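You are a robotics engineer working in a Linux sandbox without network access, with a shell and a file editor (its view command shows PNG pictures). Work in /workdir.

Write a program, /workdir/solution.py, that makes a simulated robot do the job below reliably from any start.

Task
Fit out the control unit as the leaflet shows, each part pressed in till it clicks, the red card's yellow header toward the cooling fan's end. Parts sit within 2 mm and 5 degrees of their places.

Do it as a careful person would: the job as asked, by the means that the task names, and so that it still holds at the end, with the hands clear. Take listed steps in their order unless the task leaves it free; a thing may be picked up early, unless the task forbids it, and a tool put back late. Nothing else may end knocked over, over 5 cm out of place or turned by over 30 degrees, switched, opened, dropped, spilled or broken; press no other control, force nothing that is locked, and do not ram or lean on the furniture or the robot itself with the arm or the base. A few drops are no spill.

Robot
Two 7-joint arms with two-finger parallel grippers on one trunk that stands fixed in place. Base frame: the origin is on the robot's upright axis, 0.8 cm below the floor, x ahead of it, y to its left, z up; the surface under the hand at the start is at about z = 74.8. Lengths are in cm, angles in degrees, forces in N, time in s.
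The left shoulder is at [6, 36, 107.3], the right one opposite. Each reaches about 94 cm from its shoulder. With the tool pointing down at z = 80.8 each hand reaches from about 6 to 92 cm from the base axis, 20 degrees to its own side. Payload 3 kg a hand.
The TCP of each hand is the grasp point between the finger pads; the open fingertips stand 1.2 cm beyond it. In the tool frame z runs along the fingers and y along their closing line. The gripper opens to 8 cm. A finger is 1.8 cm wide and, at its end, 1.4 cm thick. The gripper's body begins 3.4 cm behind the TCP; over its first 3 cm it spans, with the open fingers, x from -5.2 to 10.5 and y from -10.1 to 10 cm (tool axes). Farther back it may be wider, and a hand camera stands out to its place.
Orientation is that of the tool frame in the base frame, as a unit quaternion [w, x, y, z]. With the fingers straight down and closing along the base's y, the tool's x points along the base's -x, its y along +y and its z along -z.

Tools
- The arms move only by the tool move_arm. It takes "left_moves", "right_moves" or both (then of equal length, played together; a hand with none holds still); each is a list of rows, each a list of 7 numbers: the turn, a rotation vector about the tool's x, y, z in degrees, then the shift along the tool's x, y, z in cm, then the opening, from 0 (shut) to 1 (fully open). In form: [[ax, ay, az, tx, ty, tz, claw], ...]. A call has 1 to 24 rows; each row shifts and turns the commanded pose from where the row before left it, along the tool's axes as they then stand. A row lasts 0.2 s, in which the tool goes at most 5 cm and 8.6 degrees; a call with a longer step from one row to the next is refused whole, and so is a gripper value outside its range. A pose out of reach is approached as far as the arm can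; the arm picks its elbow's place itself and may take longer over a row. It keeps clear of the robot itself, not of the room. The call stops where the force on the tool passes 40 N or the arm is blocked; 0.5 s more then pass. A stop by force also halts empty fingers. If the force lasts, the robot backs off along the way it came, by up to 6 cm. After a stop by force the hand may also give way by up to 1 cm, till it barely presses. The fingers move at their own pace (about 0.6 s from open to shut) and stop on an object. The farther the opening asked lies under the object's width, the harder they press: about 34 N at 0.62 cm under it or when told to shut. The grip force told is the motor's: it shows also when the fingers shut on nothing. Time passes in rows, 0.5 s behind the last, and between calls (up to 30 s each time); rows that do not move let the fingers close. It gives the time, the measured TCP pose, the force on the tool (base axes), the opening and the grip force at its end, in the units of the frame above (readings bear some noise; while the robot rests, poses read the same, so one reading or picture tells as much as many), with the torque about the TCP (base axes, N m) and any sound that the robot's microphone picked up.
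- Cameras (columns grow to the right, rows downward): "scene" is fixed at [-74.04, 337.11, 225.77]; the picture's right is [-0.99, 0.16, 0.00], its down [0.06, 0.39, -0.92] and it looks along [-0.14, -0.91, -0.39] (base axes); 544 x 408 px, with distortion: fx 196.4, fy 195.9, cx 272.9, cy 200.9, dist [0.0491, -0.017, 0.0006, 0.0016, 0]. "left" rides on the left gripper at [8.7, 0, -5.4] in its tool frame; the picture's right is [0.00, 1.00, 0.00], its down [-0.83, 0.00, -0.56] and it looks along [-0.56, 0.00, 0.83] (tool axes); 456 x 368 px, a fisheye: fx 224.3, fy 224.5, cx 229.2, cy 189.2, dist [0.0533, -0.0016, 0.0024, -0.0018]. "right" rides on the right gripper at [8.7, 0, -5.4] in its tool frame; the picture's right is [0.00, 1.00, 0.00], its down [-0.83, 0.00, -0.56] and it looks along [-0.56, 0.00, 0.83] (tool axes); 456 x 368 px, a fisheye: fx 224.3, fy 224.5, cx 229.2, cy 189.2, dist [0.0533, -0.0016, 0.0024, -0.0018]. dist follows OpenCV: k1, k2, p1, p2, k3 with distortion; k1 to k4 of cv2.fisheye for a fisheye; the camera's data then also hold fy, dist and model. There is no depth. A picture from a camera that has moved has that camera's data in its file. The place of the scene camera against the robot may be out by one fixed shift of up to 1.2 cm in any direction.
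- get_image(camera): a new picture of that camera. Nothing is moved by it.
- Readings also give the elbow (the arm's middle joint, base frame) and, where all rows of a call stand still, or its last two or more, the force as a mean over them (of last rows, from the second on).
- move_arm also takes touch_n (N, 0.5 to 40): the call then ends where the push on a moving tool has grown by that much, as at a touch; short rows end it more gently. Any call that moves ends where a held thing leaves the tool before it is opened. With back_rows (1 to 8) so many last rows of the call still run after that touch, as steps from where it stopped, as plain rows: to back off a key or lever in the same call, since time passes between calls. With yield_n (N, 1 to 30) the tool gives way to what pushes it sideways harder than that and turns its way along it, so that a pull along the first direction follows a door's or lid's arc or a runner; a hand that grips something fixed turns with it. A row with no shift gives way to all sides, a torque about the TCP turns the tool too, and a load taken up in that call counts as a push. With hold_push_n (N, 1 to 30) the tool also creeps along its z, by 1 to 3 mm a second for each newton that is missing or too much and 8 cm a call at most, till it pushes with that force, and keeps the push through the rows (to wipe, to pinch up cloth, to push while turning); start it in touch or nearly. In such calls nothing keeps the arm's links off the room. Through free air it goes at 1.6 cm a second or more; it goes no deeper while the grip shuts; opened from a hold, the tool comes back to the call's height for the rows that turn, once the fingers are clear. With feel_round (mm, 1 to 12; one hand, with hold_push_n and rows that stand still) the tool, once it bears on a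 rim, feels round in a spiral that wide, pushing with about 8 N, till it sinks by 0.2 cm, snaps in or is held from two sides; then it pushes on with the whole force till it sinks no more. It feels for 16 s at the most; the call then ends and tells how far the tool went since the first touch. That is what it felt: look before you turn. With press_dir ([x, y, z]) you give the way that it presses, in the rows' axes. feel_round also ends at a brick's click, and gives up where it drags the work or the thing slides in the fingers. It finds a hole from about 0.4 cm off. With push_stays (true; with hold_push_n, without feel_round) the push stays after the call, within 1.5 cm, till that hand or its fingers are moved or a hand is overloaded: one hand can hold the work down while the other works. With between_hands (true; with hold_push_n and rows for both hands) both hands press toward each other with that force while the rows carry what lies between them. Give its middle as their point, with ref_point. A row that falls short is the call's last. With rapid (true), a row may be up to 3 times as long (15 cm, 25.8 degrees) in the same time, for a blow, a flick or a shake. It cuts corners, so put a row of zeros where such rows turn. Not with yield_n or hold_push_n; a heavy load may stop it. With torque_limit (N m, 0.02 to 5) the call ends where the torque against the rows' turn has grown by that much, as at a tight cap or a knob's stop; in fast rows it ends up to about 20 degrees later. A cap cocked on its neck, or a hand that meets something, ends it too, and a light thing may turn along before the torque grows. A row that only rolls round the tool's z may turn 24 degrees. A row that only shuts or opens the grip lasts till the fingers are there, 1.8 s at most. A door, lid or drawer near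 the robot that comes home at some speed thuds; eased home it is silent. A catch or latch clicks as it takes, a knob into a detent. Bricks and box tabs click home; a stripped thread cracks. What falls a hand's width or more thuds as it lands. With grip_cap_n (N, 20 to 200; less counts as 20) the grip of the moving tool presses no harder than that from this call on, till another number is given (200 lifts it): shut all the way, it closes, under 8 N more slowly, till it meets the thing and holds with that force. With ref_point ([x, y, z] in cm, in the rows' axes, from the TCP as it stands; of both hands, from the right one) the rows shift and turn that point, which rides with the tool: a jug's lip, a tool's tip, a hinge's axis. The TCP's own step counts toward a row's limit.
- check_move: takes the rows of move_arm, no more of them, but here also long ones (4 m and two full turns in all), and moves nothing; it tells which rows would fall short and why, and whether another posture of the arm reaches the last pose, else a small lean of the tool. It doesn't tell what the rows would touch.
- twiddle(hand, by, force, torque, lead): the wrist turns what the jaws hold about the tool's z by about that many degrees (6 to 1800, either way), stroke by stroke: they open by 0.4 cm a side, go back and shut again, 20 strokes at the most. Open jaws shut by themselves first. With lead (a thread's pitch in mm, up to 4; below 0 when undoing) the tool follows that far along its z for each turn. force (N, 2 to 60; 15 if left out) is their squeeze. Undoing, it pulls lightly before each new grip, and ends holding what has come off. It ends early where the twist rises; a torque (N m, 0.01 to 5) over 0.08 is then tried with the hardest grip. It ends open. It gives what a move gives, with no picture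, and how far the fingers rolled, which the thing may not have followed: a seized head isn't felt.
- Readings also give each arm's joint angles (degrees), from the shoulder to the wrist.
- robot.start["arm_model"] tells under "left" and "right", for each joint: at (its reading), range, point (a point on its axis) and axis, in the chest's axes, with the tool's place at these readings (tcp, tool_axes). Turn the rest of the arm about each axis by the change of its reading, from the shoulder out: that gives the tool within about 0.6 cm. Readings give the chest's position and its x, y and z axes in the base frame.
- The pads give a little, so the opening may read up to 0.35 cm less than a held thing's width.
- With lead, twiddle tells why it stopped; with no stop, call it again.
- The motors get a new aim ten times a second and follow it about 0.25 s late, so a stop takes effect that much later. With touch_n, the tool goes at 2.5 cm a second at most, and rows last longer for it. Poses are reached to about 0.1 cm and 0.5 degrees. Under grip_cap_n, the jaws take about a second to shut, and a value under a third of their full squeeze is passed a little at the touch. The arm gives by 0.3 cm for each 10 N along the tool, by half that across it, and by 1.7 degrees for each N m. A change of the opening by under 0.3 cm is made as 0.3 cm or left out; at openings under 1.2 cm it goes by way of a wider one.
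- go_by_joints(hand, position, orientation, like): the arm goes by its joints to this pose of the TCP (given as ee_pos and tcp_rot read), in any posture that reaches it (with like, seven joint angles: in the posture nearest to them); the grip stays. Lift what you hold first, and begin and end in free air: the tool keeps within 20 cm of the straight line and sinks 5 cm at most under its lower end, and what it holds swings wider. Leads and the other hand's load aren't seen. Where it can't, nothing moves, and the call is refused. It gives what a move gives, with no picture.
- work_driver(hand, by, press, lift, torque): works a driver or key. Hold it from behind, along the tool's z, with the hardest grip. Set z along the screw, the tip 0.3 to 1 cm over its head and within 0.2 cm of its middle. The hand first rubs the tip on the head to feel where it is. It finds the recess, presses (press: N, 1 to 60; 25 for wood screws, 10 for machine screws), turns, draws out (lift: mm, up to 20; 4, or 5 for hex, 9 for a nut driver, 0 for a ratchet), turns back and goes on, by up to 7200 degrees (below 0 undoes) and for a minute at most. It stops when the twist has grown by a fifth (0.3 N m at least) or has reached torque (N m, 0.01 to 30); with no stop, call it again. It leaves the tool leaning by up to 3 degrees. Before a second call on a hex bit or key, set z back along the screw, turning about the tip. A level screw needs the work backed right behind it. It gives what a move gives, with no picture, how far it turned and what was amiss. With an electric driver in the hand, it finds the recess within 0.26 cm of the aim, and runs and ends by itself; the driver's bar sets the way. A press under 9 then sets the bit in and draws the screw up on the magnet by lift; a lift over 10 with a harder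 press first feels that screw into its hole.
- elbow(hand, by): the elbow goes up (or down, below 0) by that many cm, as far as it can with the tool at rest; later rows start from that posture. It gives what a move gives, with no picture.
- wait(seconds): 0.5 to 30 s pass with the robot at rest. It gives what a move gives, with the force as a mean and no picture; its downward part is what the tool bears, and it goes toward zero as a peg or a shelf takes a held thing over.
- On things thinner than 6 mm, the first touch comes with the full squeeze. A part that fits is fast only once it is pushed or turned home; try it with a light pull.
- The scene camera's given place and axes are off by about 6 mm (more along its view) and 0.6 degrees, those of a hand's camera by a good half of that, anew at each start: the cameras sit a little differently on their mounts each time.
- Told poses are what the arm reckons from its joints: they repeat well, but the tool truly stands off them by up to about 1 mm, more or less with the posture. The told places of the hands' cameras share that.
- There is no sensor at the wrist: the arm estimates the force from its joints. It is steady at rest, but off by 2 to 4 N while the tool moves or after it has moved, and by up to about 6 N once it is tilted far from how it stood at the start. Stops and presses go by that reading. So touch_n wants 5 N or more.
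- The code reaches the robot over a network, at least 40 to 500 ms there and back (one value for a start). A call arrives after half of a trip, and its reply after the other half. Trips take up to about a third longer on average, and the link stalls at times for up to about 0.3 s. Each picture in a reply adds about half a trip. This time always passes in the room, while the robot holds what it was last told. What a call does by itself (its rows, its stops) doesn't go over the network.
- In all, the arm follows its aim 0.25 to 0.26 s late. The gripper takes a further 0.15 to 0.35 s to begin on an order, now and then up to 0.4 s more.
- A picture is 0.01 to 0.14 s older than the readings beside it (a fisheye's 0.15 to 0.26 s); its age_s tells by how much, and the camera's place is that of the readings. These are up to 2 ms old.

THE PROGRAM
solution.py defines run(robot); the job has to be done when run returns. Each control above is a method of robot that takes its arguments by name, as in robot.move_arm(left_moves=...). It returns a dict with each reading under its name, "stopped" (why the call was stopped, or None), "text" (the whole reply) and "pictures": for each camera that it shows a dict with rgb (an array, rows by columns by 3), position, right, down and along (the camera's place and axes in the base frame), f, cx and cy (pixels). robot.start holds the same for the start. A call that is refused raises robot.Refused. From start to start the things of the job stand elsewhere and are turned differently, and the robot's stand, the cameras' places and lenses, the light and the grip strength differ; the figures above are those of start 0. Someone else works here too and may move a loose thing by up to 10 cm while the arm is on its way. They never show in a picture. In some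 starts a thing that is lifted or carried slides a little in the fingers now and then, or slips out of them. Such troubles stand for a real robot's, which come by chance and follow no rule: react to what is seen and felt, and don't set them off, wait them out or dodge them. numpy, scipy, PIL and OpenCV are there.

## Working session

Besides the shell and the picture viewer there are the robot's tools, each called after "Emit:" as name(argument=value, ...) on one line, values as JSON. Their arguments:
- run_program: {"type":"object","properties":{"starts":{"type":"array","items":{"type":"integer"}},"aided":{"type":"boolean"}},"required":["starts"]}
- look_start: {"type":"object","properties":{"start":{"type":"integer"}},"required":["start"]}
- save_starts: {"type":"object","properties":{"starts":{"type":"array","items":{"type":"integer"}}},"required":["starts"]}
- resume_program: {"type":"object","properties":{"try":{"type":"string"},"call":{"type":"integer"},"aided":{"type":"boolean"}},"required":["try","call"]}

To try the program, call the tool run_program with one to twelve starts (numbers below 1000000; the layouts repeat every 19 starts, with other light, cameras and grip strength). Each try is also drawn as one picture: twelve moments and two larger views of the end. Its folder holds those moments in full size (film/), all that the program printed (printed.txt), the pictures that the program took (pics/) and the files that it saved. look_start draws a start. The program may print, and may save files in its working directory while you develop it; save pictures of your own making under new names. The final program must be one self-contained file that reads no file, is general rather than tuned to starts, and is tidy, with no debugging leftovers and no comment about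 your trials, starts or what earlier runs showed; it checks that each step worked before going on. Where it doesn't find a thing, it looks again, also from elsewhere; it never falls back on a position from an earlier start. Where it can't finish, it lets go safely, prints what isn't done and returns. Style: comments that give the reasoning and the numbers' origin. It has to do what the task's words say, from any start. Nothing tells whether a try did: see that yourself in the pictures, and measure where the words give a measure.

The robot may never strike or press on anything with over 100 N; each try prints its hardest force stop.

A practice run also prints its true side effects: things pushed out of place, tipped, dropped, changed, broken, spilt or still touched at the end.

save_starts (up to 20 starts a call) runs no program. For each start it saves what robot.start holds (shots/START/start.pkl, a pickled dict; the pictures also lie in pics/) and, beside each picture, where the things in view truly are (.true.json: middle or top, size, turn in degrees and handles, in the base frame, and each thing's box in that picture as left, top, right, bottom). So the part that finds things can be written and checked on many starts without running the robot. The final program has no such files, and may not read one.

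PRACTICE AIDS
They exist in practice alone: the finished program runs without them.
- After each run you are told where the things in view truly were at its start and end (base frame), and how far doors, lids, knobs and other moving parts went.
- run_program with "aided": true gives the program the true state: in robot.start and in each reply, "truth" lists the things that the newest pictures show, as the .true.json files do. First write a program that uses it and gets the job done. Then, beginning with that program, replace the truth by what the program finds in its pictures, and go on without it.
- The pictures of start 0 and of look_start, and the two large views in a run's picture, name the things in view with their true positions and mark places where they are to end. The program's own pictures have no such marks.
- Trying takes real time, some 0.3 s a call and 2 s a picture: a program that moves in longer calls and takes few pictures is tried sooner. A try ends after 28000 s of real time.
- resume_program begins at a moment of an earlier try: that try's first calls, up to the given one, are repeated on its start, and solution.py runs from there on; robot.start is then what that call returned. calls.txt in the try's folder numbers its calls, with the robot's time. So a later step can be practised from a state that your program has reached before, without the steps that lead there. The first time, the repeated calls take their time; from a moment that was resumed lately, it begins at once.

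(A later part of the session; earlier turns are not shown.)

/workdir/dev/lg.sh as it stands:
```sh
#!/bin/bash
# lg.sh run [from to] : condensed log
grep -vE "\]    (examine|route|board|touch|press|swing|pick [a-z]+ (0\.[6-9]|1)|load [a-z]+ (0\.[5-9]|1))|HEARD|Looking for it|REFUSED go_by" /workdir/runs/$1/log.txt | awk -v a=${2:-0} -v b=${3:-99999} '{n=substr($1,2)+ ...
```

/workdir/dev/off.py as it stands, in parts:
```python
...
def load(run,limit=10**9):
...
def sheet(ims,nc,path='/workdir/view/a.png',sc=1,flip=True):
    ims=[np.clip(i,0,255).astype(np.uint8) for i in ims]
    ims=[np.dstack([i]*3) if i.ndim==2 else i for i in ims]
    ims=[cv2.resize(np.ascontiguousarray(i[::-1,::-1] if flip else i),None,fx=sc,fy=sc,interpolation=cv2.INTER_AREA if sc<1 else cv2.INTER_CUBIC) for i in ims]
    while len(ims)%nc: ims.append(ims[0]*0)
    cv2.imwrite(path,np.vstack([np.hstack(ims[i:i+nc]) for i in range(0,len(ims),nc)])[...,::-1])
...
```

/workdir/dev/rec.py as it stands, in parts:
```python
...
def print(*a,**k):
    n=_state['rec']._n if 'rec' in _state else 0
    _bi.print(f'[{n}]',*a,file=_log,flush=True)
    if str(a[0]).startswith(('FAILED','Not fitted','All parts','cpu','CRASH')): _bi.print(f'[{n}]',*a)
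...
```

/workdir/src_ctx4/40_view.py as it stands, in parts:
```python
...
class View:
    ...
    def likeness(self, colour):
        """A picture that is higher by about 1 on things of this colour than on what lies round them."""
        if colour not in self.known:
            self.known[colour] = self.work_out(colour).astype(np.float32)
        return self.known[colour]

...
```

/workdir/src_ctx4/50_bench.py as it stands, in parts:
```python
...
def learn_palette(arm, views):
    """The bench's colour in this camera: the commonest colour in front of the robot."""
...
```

Emit:
run_program(starts=[23,24,25,26,27,28,30,31])

```text
start 23: the program ran to its end; ended at 1527 s after 787 calls; force stops 0; side effects: none; picture: runs/016_start23/film.png
truly, at the start (base frame, cm): control chassis middle [71.2, 11.9, 76.9], turned -78.0 degrees; plug-in relay middle [61.9, 43.3, 75.8], turned -113.0 degrees; plug-in relay middle [65.5, 30.7, 75.8], turned 180.0 degrees; plug-in relay middle [53.5, 37.3, 75.8], turned 147.0 degrees; cartridge fuse middle [44.6, 23.6, 75.3], turned 148.0 degrees; cartridge fuse middle [62.7, 51.8, 75.3], turned -64.0 degrees; cartridge fuse middle [53.8, 58.1, 75.3], turned -130.0 degrees; three-way terminal block middle [75.0, 39.5, 75.5], turned 155.0 degrees; five-way terminal block middle [50.0, 30.2, 75.5], turned 44.0 degrees; two-way terminal block middle [58.5, 31.3, 75.5], turned -56.0 degrees; four-way terminal block middle [46.8, 42.9, 75.5], turned 160.0 degrees; encoder module middle [91.0, -14.8, 75.5], turned 16.0 degrees; cooling fan middle [51.4, -10.6, 75.5], turned 158.0 degrees; board pillar middle [52.9, 11.6, 75.3], turned -43.0 degrees; board pillar middle [57.0, -26.9, 75.3], turned 93.0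 degrees; board pillar middle [67.9, -22.5, 75.3], turned -141.0 degrees
truly, at the end (base frame, cm): control chassis middle [71.2, 11.9, 76.9], turned -78.0 degrees; plug-in relay middle [77.0, 16.4, 78.6], turned 102.0 degrees; plug-in relay middle [76.1, 21.2, 78.6], turned -78.0 degrees; plug-in relay middle [75.0, 25.9, 78.6], turned 103.0 degrees; cartridge fuse middle [69.2, 21.3, 78.0], turned -78.0 degrees; cartridge fuse middle [70.0, 17.7, 78.0], turned 102.0 degrees; five-way terminal block middle [63.1, 14.6, 77.9], turned -78.0 degrees; two-way terminal block middle [64.7, 7.2, 77.9], turned 102.0 degrees; four-way terminal block middle [66.3, -0.2, 77.9], turned -78.0 degrees; encoder module middle [78.1, 11.2, 78.8], turned -78.0 degrees; cooling fan middle [79.7, 2.7, 79.4], turned 102.0 degrees; board pillar middle [71.4, 0.9, 78.1], turned 161.0 degrees; board pillar middle [75.0, 1.7, 78.1], turned -168.0 degrees; board pillar middle [69.4, 10.4, 78.1], turned 146.0 degrees; logic card middle [72.2, 6.0, 79.9], turned -78.0 degrees; ear plug tub middle [66.8, -88.4, 77.1], turned -80.0 degrees
[787] All parts are fitted.
[787] cpu 88 time 1527.0

start 24: the program ran to its end; ended at 4660 s after 3658 calls; force stops 0; side effects: none; picture: runs/016_start24/film.png
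truly, at the start (base frame, cm): control chassis middle [60.7, 3.1, 76.6], turned -104.0 degrees; plug-in relay middle [48.3, 11.5, 75.6], turned -74.0 degrees; plug-in relay middle [57.9, 42.4, 75.6], turned 162.0 degrees; plug-in relay middle [71.0, 35.2, 75.6], turned -119.0 degrees; cartridge fuse middle [75.1, 22.2, 75.2], turned 50.0 degrees; cartridge fuse middle [81.0, 34.9, 75.2], turned 19.0 degrees; cartridge fuse middle [56.2, 27.4, 75.2], turned 53.0 degrees; three-way terminal block middle [63.2, 28.3, 75.3], turned -127.0 degrees; five-way terminal block middle [77.4, 10.5, 75.3], turned -121.0 degrees; two-way terminal block middle [81.1, 26.1, 75.3], turned 170.0 degrees; four-way terminal block middle [42.7, 3.1, 75.3], turned -164.0 degrees; encoder module middle [70.7, -38.4, 75.3], turned -130.0 degrees; cooling fan middle [43.1, -26.1, 75.4], turned 179.0 degrees; board pillar middle [72.9, -11.3, 75.2], turned -162.0 degrees; board pillar middle [51.4, 29.2, 75.2], turned 15.0 degrees; board pillar middle [67.6, -17.5, 75.2], turned -144.0 degrees
truly, at the end (base frame, cm): control chassis middle [60.7, 3.1, 76.6], turned -104.0 degrees; plug-in relay middle [48.3, 11.5, 75.6], turned -74.0 degrees; plug-in relay middle [57.9, 42.4, 75.6], turned 162.0 degrees; plug-in relay middle [71.0, 35.2, 75.6], turned -119.0 degrees; cartridge fuse middle [75.1, 22.2, 75.2], turned 50.0 degrees; cartridge fuse middle [81.0, 34.9, 75.2], turned 19.0 degrees; cartridge fuse middle [56.2, 27.4, 75.2], turned 53.0 degrees; three-way terminal block middle [63.2, 28.3, 75.3], turned -127.0 degrees; five-way terminal block middle [77.4, 10.5, 75.3], turned -121.0 degrees; two-way terminal block middle [81.1, 26.1, 75.3], turned 170.0 degrees; four-way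 terminal block middle [42.7, 3.1, 75.3], turned -164.0 degrees; encoder module middle [70.7, -38.4, 75.3], turned -130.0 degrees; cooling fan middle [43.1, -26.1, 75.4], turned 179.0 degrees; board pillar middle [72.9, -11.3, 75.2], turned -162.0 degrees; board pillar middle [51.4, 29.2, 75.2], turned 15.0 degrees; board pillar middle [67.6, -17.5, 75.2], turned -144.0 degrees
[210] FAILED orange relay
[422] FAILED blue relay
[640] FAILED orange relay
[855] FAILED encoder module
[1073] FAILED cooling fan
[1285] FAILED yellow fuse
[1503] FAILED red fuse
[1718] FAILED blue fuse
[1933] FAILED board pillar
[2148] FAILED board pillar
[2363] FAILED board pillar
[2578] FAILED board pillar
[2793] FAILED logic card
[3011] FAILED 3-way terminal block
[3223] FAILED 5-way terminal block
[3441] FAILED 2-way terminal block
[3656] FAILED 4-way terminal block
[3658] Not fitted: orange relay, blue relay, orange relay, encoder module, cooling fan, yellow fuse, red fuse, blue fuse, board pillar, board pillar, board pillar, board pillar, logic card, 3-way terminal block, 5-way terminal block, 2-way terminal block, 4-way terminal block
[3658] cpu 174 time 4659.9

start 25: the program ran to its end; ended at 1723 s after 683 calls; force stops 0; side effects: none; picture: runs/016_start25/film.png
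truly, at the start (base frame, cm): control chassis middle [58.3, 1.8, 75.7], turned -99.0 degrees; plug-in relay middle [62.6, 39.7, 74.7], turned 114.0 degrees; plug-in relay middle [65.8, 24.8, 74.7], turned -99.0 degrees; plug-in relay middle [72.3, 20.1, 74.7], turned -97.0 degrees; cartridge fuse middle [78.6, 34.8, 74.2], turned -166.0 degrees; cartridge fuse middle [59.1, 28.4, 74.2], turned 81.0 degrees; cartridge fuse middle [40.3, 16.3, 74.2], turned 21.0 degrees; three-way terminal block middle [66.5, 32.0, 74.4], turned 14.0 degrees; five-way terminal block middle [42.2, -15.2, 74.4], turned -82.0 degrees; two-way terminal block middle [45.5, 38.1, 74.4], turned 139.0 degrees; four-way terminal block middle [50.1, 25.5, 74.4], turned 127.0 degrees; encoder module middle [60.3, -18.5, 74.4], turned -138.0 degrees; cooling fan middle [55.7, -32.0, 74.4], turned -165.0 degrees; board pillar middle [48.9, -17.2, 74.2], turned 61.0 degrees; board pillar middle [36.9, -26.8, 74.2], turned 78.0 degrees; board pillar middle [45.4, 16.0, 74.2], turned -123.0 degrees
truly, at the end (base frame, cm): control chassis middle [58.3, 1.8, 75.7], turned -99.0 degrees; plug-in relay middle [66.6, 13.1, 77.3], turned 81.0 degrees; plug-in relay middle [65.9, 8.5, 77.3], turned 82.0 degrees; plug-in relay middle [65.1, 3.9, 77.3], turned 81.0 degrees; cartridge fuse middle [60.3, 14.6, 76.8], turned 82.0 degrees; cartridge fuse middle [59.8, 11.0, 76.8], turned 82.0 degrees; cartridge fuse middle [59.2, 7.5, 76.8], turned -99.0 degrees; three-way terminal block middle [53.1, 14.1, 76.7], turned -98.0 degrees; five-way terminal block middle [52.0, 7.0, 76.7], turned 81.0 degrees; two-way terminal block middle [50.9, -0.2, 76.7], turned -99.0 degrees; four-way terminal block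 middle [49.8, -7.3, 76.7], turned -99.0 degrees; encoder module middle [64.3, -1.3, 77.6], turned -99.0 degrees; cooling fan middle [62.9, -9.4, 78.2], turned 81.0 degrees; board pillar middle [56.2, 1.1, 76.9], turned 172.0 degrees; board pillar middle [58.3, -8.6, 76.9], turned 172.0 degrees; board pillar middle [54.8, -8.1, 76.9], turned 140.0 degrees
[683] All parts are fitted.
[683] cpu 134 time 1723.2

start 26: the program ran to its end; ended at 2650 s after 1404 calls; force stops 0; side effects: none; picture: runs/016_start26/film.png
truly, at the start (base frame, cm): control chassis middle [56.1, -1.8, 75.2], turned -96.0 degrees; plug-in relay middle [53.8, 26.1, 74.2], turned -174.0 degrees; plug-in relay middle [50.8, 41.9, 74.2], turned -39.0 degrees; plug-in relay middle [55.6, 32.5, 74.2], turned 29.0 degrees; cartridge fuse middle [73.6, 20.1, 73.7], turned -118.0 degrees; cartridge fuse middle [72.1, 43.8, 73.7], turned 5.0 degrees; cartridge fuse middle [41.5, 27.0, 73.7], turned 75.0 degrees; three-way terminal block middle [62.8, 38.5, 73.9], turned -153.0 degrees; five-way terminal block middle [39.7, -11.2, 73.9], turned 35.0 degrees; two-way terminal block middle [65.0, 21.0, 73.9], turned 15.0 degrees; four-way terminal block middle [32.7, -9.0, 73.9], turned -96.0 degrees; encoder module middle [64.5, -31.7, 73.9], turned 63.0 degrees; cooling fan middle [71.6, -24.8, 73.9], turned -102.0 degrees; board pillar middle [45.7, 15.7, 73.8], turned 95.0 degrees; board pillar middle [47.9, 20.4, 73.8], turned 170.0 degrees; board pillar middle [53.6, -38.3, 73.8], turned 148.0 degrees
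truly, at the end (base frame, cm): control chassis middle [56.0, -1.9, 75.2], turned -96.0 degrees; plug-in relay middle [63.6, 9.4, 76.8], turned 84.0 degrees; plug-in relay middle [63.0, 4.9, 76.8], turned 83.0 degrees; plug-in relay middle [62.5, 0.4, 76.8], turned 84.0 degrees; cartridge fuse middle [57.4, 10.6, 76.3], turned 84.0 degrees; cartridge fuse middle [57.0, 7.1, 76.2], turned 85.0 degrees; cartridge fuse middle [56.6, 3.6, 76.3], turned 84.0 degrees; five-way terminal block middle [49.7, 2.8, 76.2], turned -97.0 degrees; two-way terminal block middle [48.9, -4.1, 76.2], turned -96.0 degrees; four-way terminal block middle [48.2, -11.1, 76.2], turned 84.0 degrees; encoder module middle [62.0, -4.6, 76.9], turned -97.0 degrees; cooling fan middle [60.9, -12.5, 77.6], turned 174.0 degrees; board pillar middle [54.0, -2.7, 76.3], turned 154.0 degrees; board pillar middle [53.0, -11.6, 76.3], turned 143.0 degrees; board pillar middle [57.4, -3.0, 76.3], turned 176.0 degrees; board pillar middle [56.4, -12.0, 76.3], turned 174.0 degrees
[1404] All parts are fitted.
[1404] cpu 191 time 2649.6

start 27: the program ran to its end; ended at 1466 s after 596 calls; force stops 0; side effects: none; picture: runs/016_start27/film.png
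truly, at the start (base frame, cm): control chassis middle [53.7, 18.0, 76.3], turned -80.0 degrees; plug-in relay middle [45.9, 41.2, 75.4], turned -150.0 degrees; plug-in relay middle [42.4, 47.9, 75.4], turned -44.0 degrees; plug-in relay middle [37.2, 37.3, 75.4], turned -68.0 degrees; cartridge fuse middle [71.3, 48.5, 74.9], turned -32.0 degrees; cartridge fuse middle [53.2, 52.2, 74.9], turned 31.0 degrees; cartridge fuse middle [65.9, 58.1, 74.9], turned -4.0 degrees; three-way terminal block middle [38.9, 15.6, 75.1], turned -47.0 degrees; five-way terminal block middle [33.0, 30.0, 75.1], turned 75.0 degrees; two-way terminal block middle [55.1, 37.9, 75.1], turned 72.0 degrees; four-way terminal block middle [43.9, 55.2, 75.1], turned 57.0 degrees; encoder module middle [62.0, -22.0, 75.1], turned 81.0 degrees; cooling fan middle [69.3, 11.8, 75.1], turned 131.0 degrees; board pillar middle [42.1, -1.9, 74.9], turned 60.0 degrees; board pillar middle [35.4, 1.4, 74.9], turned 2.0 degrees; board pillar middle [46.4, -12.5, 74.9], turned -123.0 degrees
truly, at the end (base frame, cm): control chassis middle [53.7, 18.0, 76.3], turned -80.0 degrees; cartridge fuse middle [51.6, 30.2, 77.4], turned 101.0 degrees; cartridge fuse middle [52.2, 26.7, 77.4], turned 100.0 degrees; cartridge fuse middle [52.8, 23.3, 77.4], turned 100.0 degrees; three-way terminal block middle [45.3, 27.5, 77.3], turned -80.0 degrees; five-way terminal block middle [46.5, 20.7, 77.3], turned -80.0 degrees; two-way terminal block middle [47.7, 13.9, 77.3], turned -80.0 degrees; four-way terminal block middle [48.9, 7.2, 77.3], turned -80.0 degrees; encoder module middle [60.0, 17.1, 78.1], turned -80.0 degrees; cooling fan middle [61.3, 9.4, 78.7], turned -80.0 degrees; board pillar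 middle [52.1, 16.7, 77.4], turned 160.0 degrees; board pillar middle [56.9, 8.6, 77.4], turned -168.0 degrees; board pillar middle [53.6, 8.0, 77.4], turned 159.0 degrees; board pillar middle [55.4, 17.3, 77.4], turned -170.0 degrees; logic card middle [54.5, 12.7, 79.1], turned -80.0 degrees; ear plug tub middle [51.8, -86.6, 76.9], turned -82.0 degrees
[596] All parts are fitted.
[596] cpu 117 time 1465.3

start 28: the program ran to its end; ended at 1524 s after 653 calls; force stops 0; side effects: none; picture: runs/016_start28/film.png
truly, at the start (base frame, cm): control chassis middle [59.7, -4.3, 76.9], turned 81.0 degrees; plug-in relay middle [82.1, 23.4, 76.0], turned 144.0 degrees; plug-in relay middle [73.1, 34.6, 76.0], turned 3.0 degrees; plug-in relay middle [74.9, 14.9, 76.0], turned 167.0 degrees; cartridge fuse middle [41.9, 17.7, 75.6], turned 137.0 degrees; cartridge fuse middle [39.4, 12.7, 75.6], turned -68.0 degrees; cartridge fuse middle [67.0, 18.6, 75.6], turned 32.0 degrees; three-way terminal block middle [47.4, -0.9, 75.7], turned -170.0 degrees; five-way terminal block middle [38.9, -5.6, 75.7], turned -164.0 degrees; two-way terminal block middle [58.4, 30.8, 75.7], turned 78.0 degrees; four-way terminal block middle [61.5, 20.4, 75.7], turned 101.0 degrees; encoder module middle [43.1, -21.8, 75.7], turned -2.0 degrees; cooling fan middle [33.1, -27.5, 75.7], turned -100.0 degrees; board pillar middle [37.4, -16.5, 75.6], turned -3.0 degrees; board pillar middle [48.9, -24.8, 75.6], turned 91.0 degrees; board pillar middle [69.3, -42.1, 75.6], turned -63.0 degrees
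truly, at the end (base frame, cm): control chassis middle [59.6, -4.3, 76.9], turned 81.0 degrees; plug-in relay middle [52.1, -14.6, 78.4], turned -98.0 degrees; plug-in relay middle [52.7, -10.4, 78.4], turned 81.0 degrees; plug-in relay middle [53.4, -6.2, 78.4], turned 81.0 degrees; cartridge fuse middle [57.8, -15.9, 77.9], turned 81.0 degrees; cartridge fuse middle [58.3, -12.6, 77.9], turned -99.0 degrees; cartridge fuse middle [58.8, -9.4, 77.9], turned 81.0 degrees; three-way terminal block middle [64.3, -15.5, 77.8], turned 81.0 degrees; five-way terminal block middle [65.3, -9.0, 77.8], turned -99.0 degrees; two-way terminal block middle [66.3, -2.5, 77.8], turned 81.0 degrees; four-way terminal block middle [67.4, 4.0, 77.8], turned 82.0 degrees; encoder module middle [54.1, -1.6, 78.6], turned 82.0 degrees; cooling fan middle [55.5, 5.9, 79.1], turned -99.0 degrees; board pillar middle [59.7, 5.2, 78.0], turned -4.0 degrees; board pillar middle [62.8, 4.7, 78.0], turned -40.0 degrees; board pillar middle [58.4, -3.1, 78.0], turned -9.0 degrees
[653] All parts are fitted.
[653] cpu 124 time 1524.1

start 30: the program ran to its end; ended at 1299 s after 622 calls; force stops 0; side effects: none; picture: runs/016_start30/film.png
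truly, at the start (base frame, cm): control chassis middle [59.5, -2.6, 75.8], turned -71.0 degrees; plug-in relay middle [62.4, 30.9, 74.7], turned 40.0 degrees; plug-in relay middle [60.2, 46.7, 74.7], turned 129.0 degrees; plug-in relay middle [63.1, 24.3, 74.7], turned 172.0 degrees; cartridge fuse middle [38.9, 1.8, 74.2], turned 136.0 degrees; cartridge fuse middle [40.8, 14.7, 74.2], turned 107.0 degrees; cartridge fuse middle [39.8, 35.8, 74.2], turned 98.0 degrees; three-way terminal block middle [68.7, 30.5, 74.4], turned 81.0 degrees; five-way terminal block middle [37.0, 8.0, 74.4], turned -103.0 degrees; two-way terminal block middle [43.1, 28.9, 74.4], turned 22.0 degrees; four-way terminal block middle [51.1, 27.3, 74.4], turned -29.0 degrees; encoder module middle [53.9, -35.3, 74.4], turned -14.0 degrees; cooling fan middle [38.2, -14.0, 74.5], turned 16.0 degrees; board pillar middle [46.0, 34.0, 74.3], turned -81.0 degrees; board pillar middle [34.7, -4.0, 74.3], turned -35.0 degrees; board pillar middle [41.7, 21.2, 74.3], turned 132.0 degrees
truly, at the end (base frame, cm): control chassis middle [59.5, -2.6, 75.8], turned -71.0 degrees; plug-in relay middle [64.7, 2.6, 77.5], turned 110.0 degrees; plug-in relay middle [63.1, 7.0, 77.5], turned 110.0 degrees; plug-in relay middle [61.5, 11.6, 77.5], turned 110.0 degrees; cartridge fuse middle [55.2, 10.0, 76.9], turned 109.0 degrees; cartridge fuse middle [56.4, 6.5, 76.9], turned -71.0 degrees; cartridge fuse middle [57.6, 2.9, 76.9], turned -71.0 degrees; three-way terminal block middle [48.8, 6.1, 76.8], turned -71.0 degrees; five-way terminal block middle [51.3, -1.0, 76.8], turned 109.0 degrees; two-way terminal block middle [53.7, -8.0, 76.8], turned -71.0 degrees; four-way terminal block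 middle [56.2, -15.0, 76.8], turned 109.0 degrees; encoder module middle [66.4, -2.5, 77.7], turned -71.0 degrees; cooling fan middle [69.1, -10.6, 78.3], turned -71.0 degrees; board pillar middle [64.5, -12.1, 77.0], turned -161.0 degrees; board pillar middle [61.1, -13.3, 77.0], turned 169.0 degrees; board pillar middle [61.4, -3.1, 77.0], turned -160.0 degrees
[622] All parts are fitted.
[622] cpu 95 time 1299.4

start 31: the program ran to its end; ended at 1633 s after 685 calls; force stops 0; side effects: none; picture: runs/016_start31/film.png
truly, at the start (base frame, cm): control chassis middle [62.7, 0.3, 76.2], turned 111.0 degrees; plug-in relay middle [63.8, 40.3, 75.2], turned -90.0 degrees; plug-in relay middle [54.9, 20.7, 75.2], turned 155.0 degrees; plug-in relay middle [43.3, 24.6, 75.2], turned -147.0 degrees; cartridge fuse middle [42.9, 29.8, 74.8], turned 169.0 degrees; cartridge fuse middle [84.7, 28.7, 74.8], turned 13.0 degrees; cartridge fuse middle [44.0, 17.0, 74.8], turned 92.0 degrees; three-way terminal block middle [58.0, 31.8, 75.0], turned 25.0 degrees; five-way terminal block middle [42.9, -8.2, 75.0], turned 153.0 degrees; two-way terminal block middle [54.0, 30.1, 75.0], turned 0.0 degrees; four-way terminal block middle [68.9, 23.6, 75.0], turned 16.0 degrees; encoder module middle [71.2, -19.7, 75.0], turned -95.0 degrees; cooling fan middle [47.6, -35.6, 75.0], turned -77.0 degrees; board pillar middle [39.8, -28.2, 74.8], turned 5.0 degrees; board pillar middle [42.0, 5.7, 74.8], turned -120.0 degrees; board pillar middle [49.0, -24.3, 74.8], turned -91.0 degrees
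truly, at the end (base frame, cm): control chassis middle [62.5, 0.2, 76.2], turned 111.0 degrees; plug-in relay middle [61.1, -12.9, 77.8], turned -69.0 degrees; plug-in relay middle [59.5, -8.8, 77.8], turned -69.0 degrees; plug-in relay middle [57.9, -4.7, 77.8], turned -69.0 degrees; cartridge fuse middle [66.9, -11.2, 77.2], turned -68.0 degrees; cartridge fuse middle [65.7, -8.0, 77.2], turned 112.0 degrees; cartridge fuse middle [64.5, -4.8, 77.3], turned 112.0 degrees; three-way terminal block middle [72.6, -7.4, 77.2], turned 111.0 degrees; five-way terminal block middle [70.1, -1.0, 77.2], turned 111.0 degrees; two-way terminal block middle [67.6, 5.3, 77.2], turned 111.0 degrees; four-way terminal block middle [65.2, 11.7, 77.2], turned 111.0 degrees; encoder module middle [56.1, -0.1, 78.0], turned -69.0 degrees; cooling fan middle [53.5, 7.2, 78.5], turned 110.0 degrees; board pillar middle [63.9, 1.8, 77.3], turned -9.0 degrees; board pillar middle [60.7, 10.0, 77.3], turned -39.0 degrees; board pillar middle [60.8, 0.6, 77.3], turned 21.0 degrees
[685] All parts are fitted.
[685] cpu 75 time 1632.6
```

```bash
cd /workdir; sed -i '/job.finish(); continue  # DEV/d' src/90_job.py; dev/lg.sh 016_start24 0 220 | cut -c1-300; for s in 23 25 26 27 28 30 31; do dev/lg.sh 016_start$s | sed -E 's/\[[0-9]+\] load [a-z]+ ([0-9.]+) \1 [^|]*\|//g'; done; python3 dev/drops.py 016_start23 016_start25 016_start26 016_start27 016_start28 016_start30 016_start31 | sed 's/array//; s/016_start//'
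```

```text
[21] the board is not in sight.|[42] the board is not in sight.|[63] the board is not in sight.|[84] the board is not in sight.|[105] the board is not in sight.|[126] the board is not in sight.|[147] the board is not in sight.|[168] the board is not in sight.|[189] the board is not in sight.|[210] t
ok|ok|ok|[223] close_on 0.0 4.51|[224] the fingers missed the encoder module.|ok|ok|ok|[356] SLIP|ok|ok|ok|ok|ok|ok|ok|ok|ok|ok|ok|[787] All parts are fitted.|[787] cpu 88 time 1527.0|
ok|[109] close_on 0.0 2.89|[110] the fingers missed the blue relay.|ok|ok|ok|ok|ok|ok|ok|ok|ok|ok|ok|[516] SLIP|[547] load right 0.18 0.81 [0.15 0. 0.54] [0. -3.3 -0.1]|ok|ok|ok|ok|ok|[683] All parts are fitted.|[683] cpu 134 time 1723.2|
ok|ok|ok|ok|[227] the cooling fan did not click in.|ok|ok|ok|ok|ok|ok|ok|ok|[556] the hand touched something on its way down to the logic card.|[593] the hand touched something on its way down to the logic card.|[630] the hand touched something on its way down to the logic card.|[689] locate logic card [38.5 -27.1 73.8] 1.0|[707] located [37.73 -30.37 75.03] [0. -0.43 0.9 ] 0.88|[713] the hand touched something on its way down to the logic card.|[771] locate logic card [60. 9.7 76.6] 0.85|[789] located [59.61 9.55 76.2 ] [0.68 -0.73 0.09] 0.2|[789] locate logic card [56.4 8.9 76.2] 0.56|[807] located [59.42 8.41 76.59] [-0.15 -0.85 0.5 ] 0.19|[807] no logic card is in sight.|[861] locate logic card [37.8 -26.2 73.4] 0.89|[881] the left hand fell short.|[944] locate logic card [38.6 -27.2 73.8] 1.0|[962] located [37.78 -30.45 75.05] [0. -0.44 0.9 ] 0.88|[968] the hand touched something on its way down to the logic card.|[1026] locate logic card [58. 9.3 78.2] 0.35|[1044] located [58.42 9.5 77.42] [-0.67 0.47 0.58] 0.2|[1044] locate logic card [61.6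 8.1 75.4] 0.23|[1061] located [59.45 8.45 76.61] [0.02 -0.03 1. ] 0.23|[1061] no logic card is in sight.|[1115] locate logic card [37.8 -26.2 73.4] 0.92|[1131] located [37.82 -30.54 75.07] [0. -0.44 0.9 ] 0.87|ok|ok|ok|ok|[1305] SLIP|[1318] locate 4-way blk [49.3 -13.5 76.6] 0.76|[1333] located [48.49 -12.38 77. ] [-0.03 -0.74 0.67] 0.5|[1338] pick left 0.55 [0.07 0. 0.01 -0.01 -0.32 0.29] 1.3|[1342] SLIP|ok|[1404] All parts are fitted.|[1404] cpu 191 time 2649.6|
ok|ok|ok|ok|ok|ok|ok|ok|ok|ok|ok|ok|ok|ok|ok|ok|ok|[596] All parts are fitted.|[596] cpu 117 time 1465.3|
ok|ok|ok|ok|ok|ok|ok|ok|ok|ok|ok|ok|ok|ok|ok|ok|ok|[653] All parts are fitted.|[653] cpu 124 time 1524.1|
ok|ok|ok|ok|ok|ok|ok|ok|ok|ok|ok|ok|ok|ok|ok|ok|ok|[622] All parts are fitted.|[622] cpu 95 time 1299.4|
ok|ok|ok|ok|ok|[259] load left 0.32 1.0 [0.07 0. 0.46] [0. -1.7 -0. ]|ok|ok|ok|ok|ok|ok|ok|[511] the hand touched something on its way down to the logic card.|ok|ok|ok|ok|ok|[685] All parts are fitted.|[685] cpu 75 time 1632.6|
23 [356, 'real', 'red fuse', ([51.03, 18.88, 86.75]), 0] -> 10.1 after 26
25 [516, 'real', 'logic card', ([ 56.96, -19.62,  83.06]), 0] -> 2.4 after 25
26 [1305, 'real', '4-way terminal block', ([ 48.17, -11.06,  83.4 ]), 0] -> 2.2 after 36
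26 [1342, 'real', '4-way terminal block', ([ 47.35, -13.13,  82.7 ]), 0] -> 4.9 after 27
```

```bash
cd /workdir && cat > dev/t39.py <<'EOF'
exec(open('/workdir/dev/off.py').read())
link,arms,views,truth=load(sys.argv[1],8)
for a in arms.values(): learn_palette(a,views[:8]); print(a.palette)
sheet([v.rgb for v in views[:4]]+[np.clip(v.likeness('bench'),0,1)*255 for v in views[:4]],4,sc=.7)
EOF
python3 dev/t39.py 016_start24
```

```text
[132.38 163.06 154.62]
[132.14 157.82 158.37]
```

View /workdir/view/a.png

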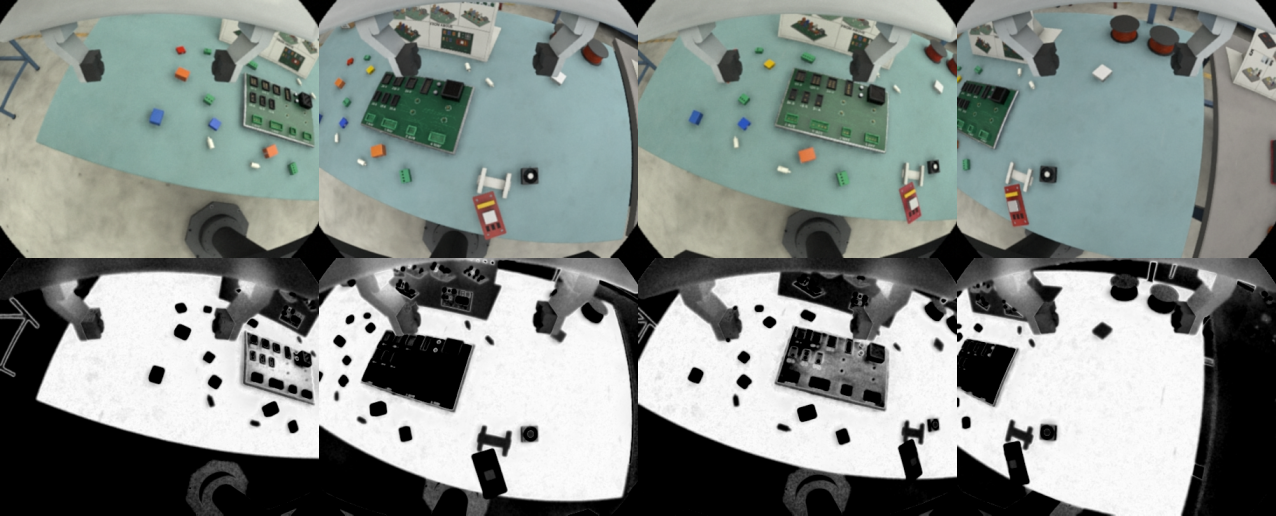

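```bash
cd /workdir && wc -l src/* && cat dev/build.sh
```

```text
   163 src/10_geometry.py
   123 src/20_kit.py
   218 src/30_arm.py
   112 src/40_view.py
   142 src/45_edges.py
    87 src/50_bench.py
   133 src/55_things.py
    52 src/57_marks.py
   101 src/60_scene.py
   119 src/70_travel.py
   142 src/75_look.py
    93 src/77_fallen.py
   255 src/80_plan.py
   170 src/85_handle.py
   177 src/90_job.py
  2087 total
#!/bin/bash
cd /workdir
if [ "$1" = final ]; then cat src/*.py | grep -v '# DEV' | sed -e :a -e '/^\n*$/{$d;N;ba' -e '}' > solution.py
elif [ "$1" = drop ]; then (cat src/*.py; echo "DROP=$2"; cat dev/drop.py dev/rec.py) > solution.py
else cat src/*.py dev/rec.py > solution.py; fi
python3 -m pyflakes solution.py 2>/dev/null; python3 -c "import ast;ast.parse(open('/workdir/solution.py').read())"; wc -l solution.py
```

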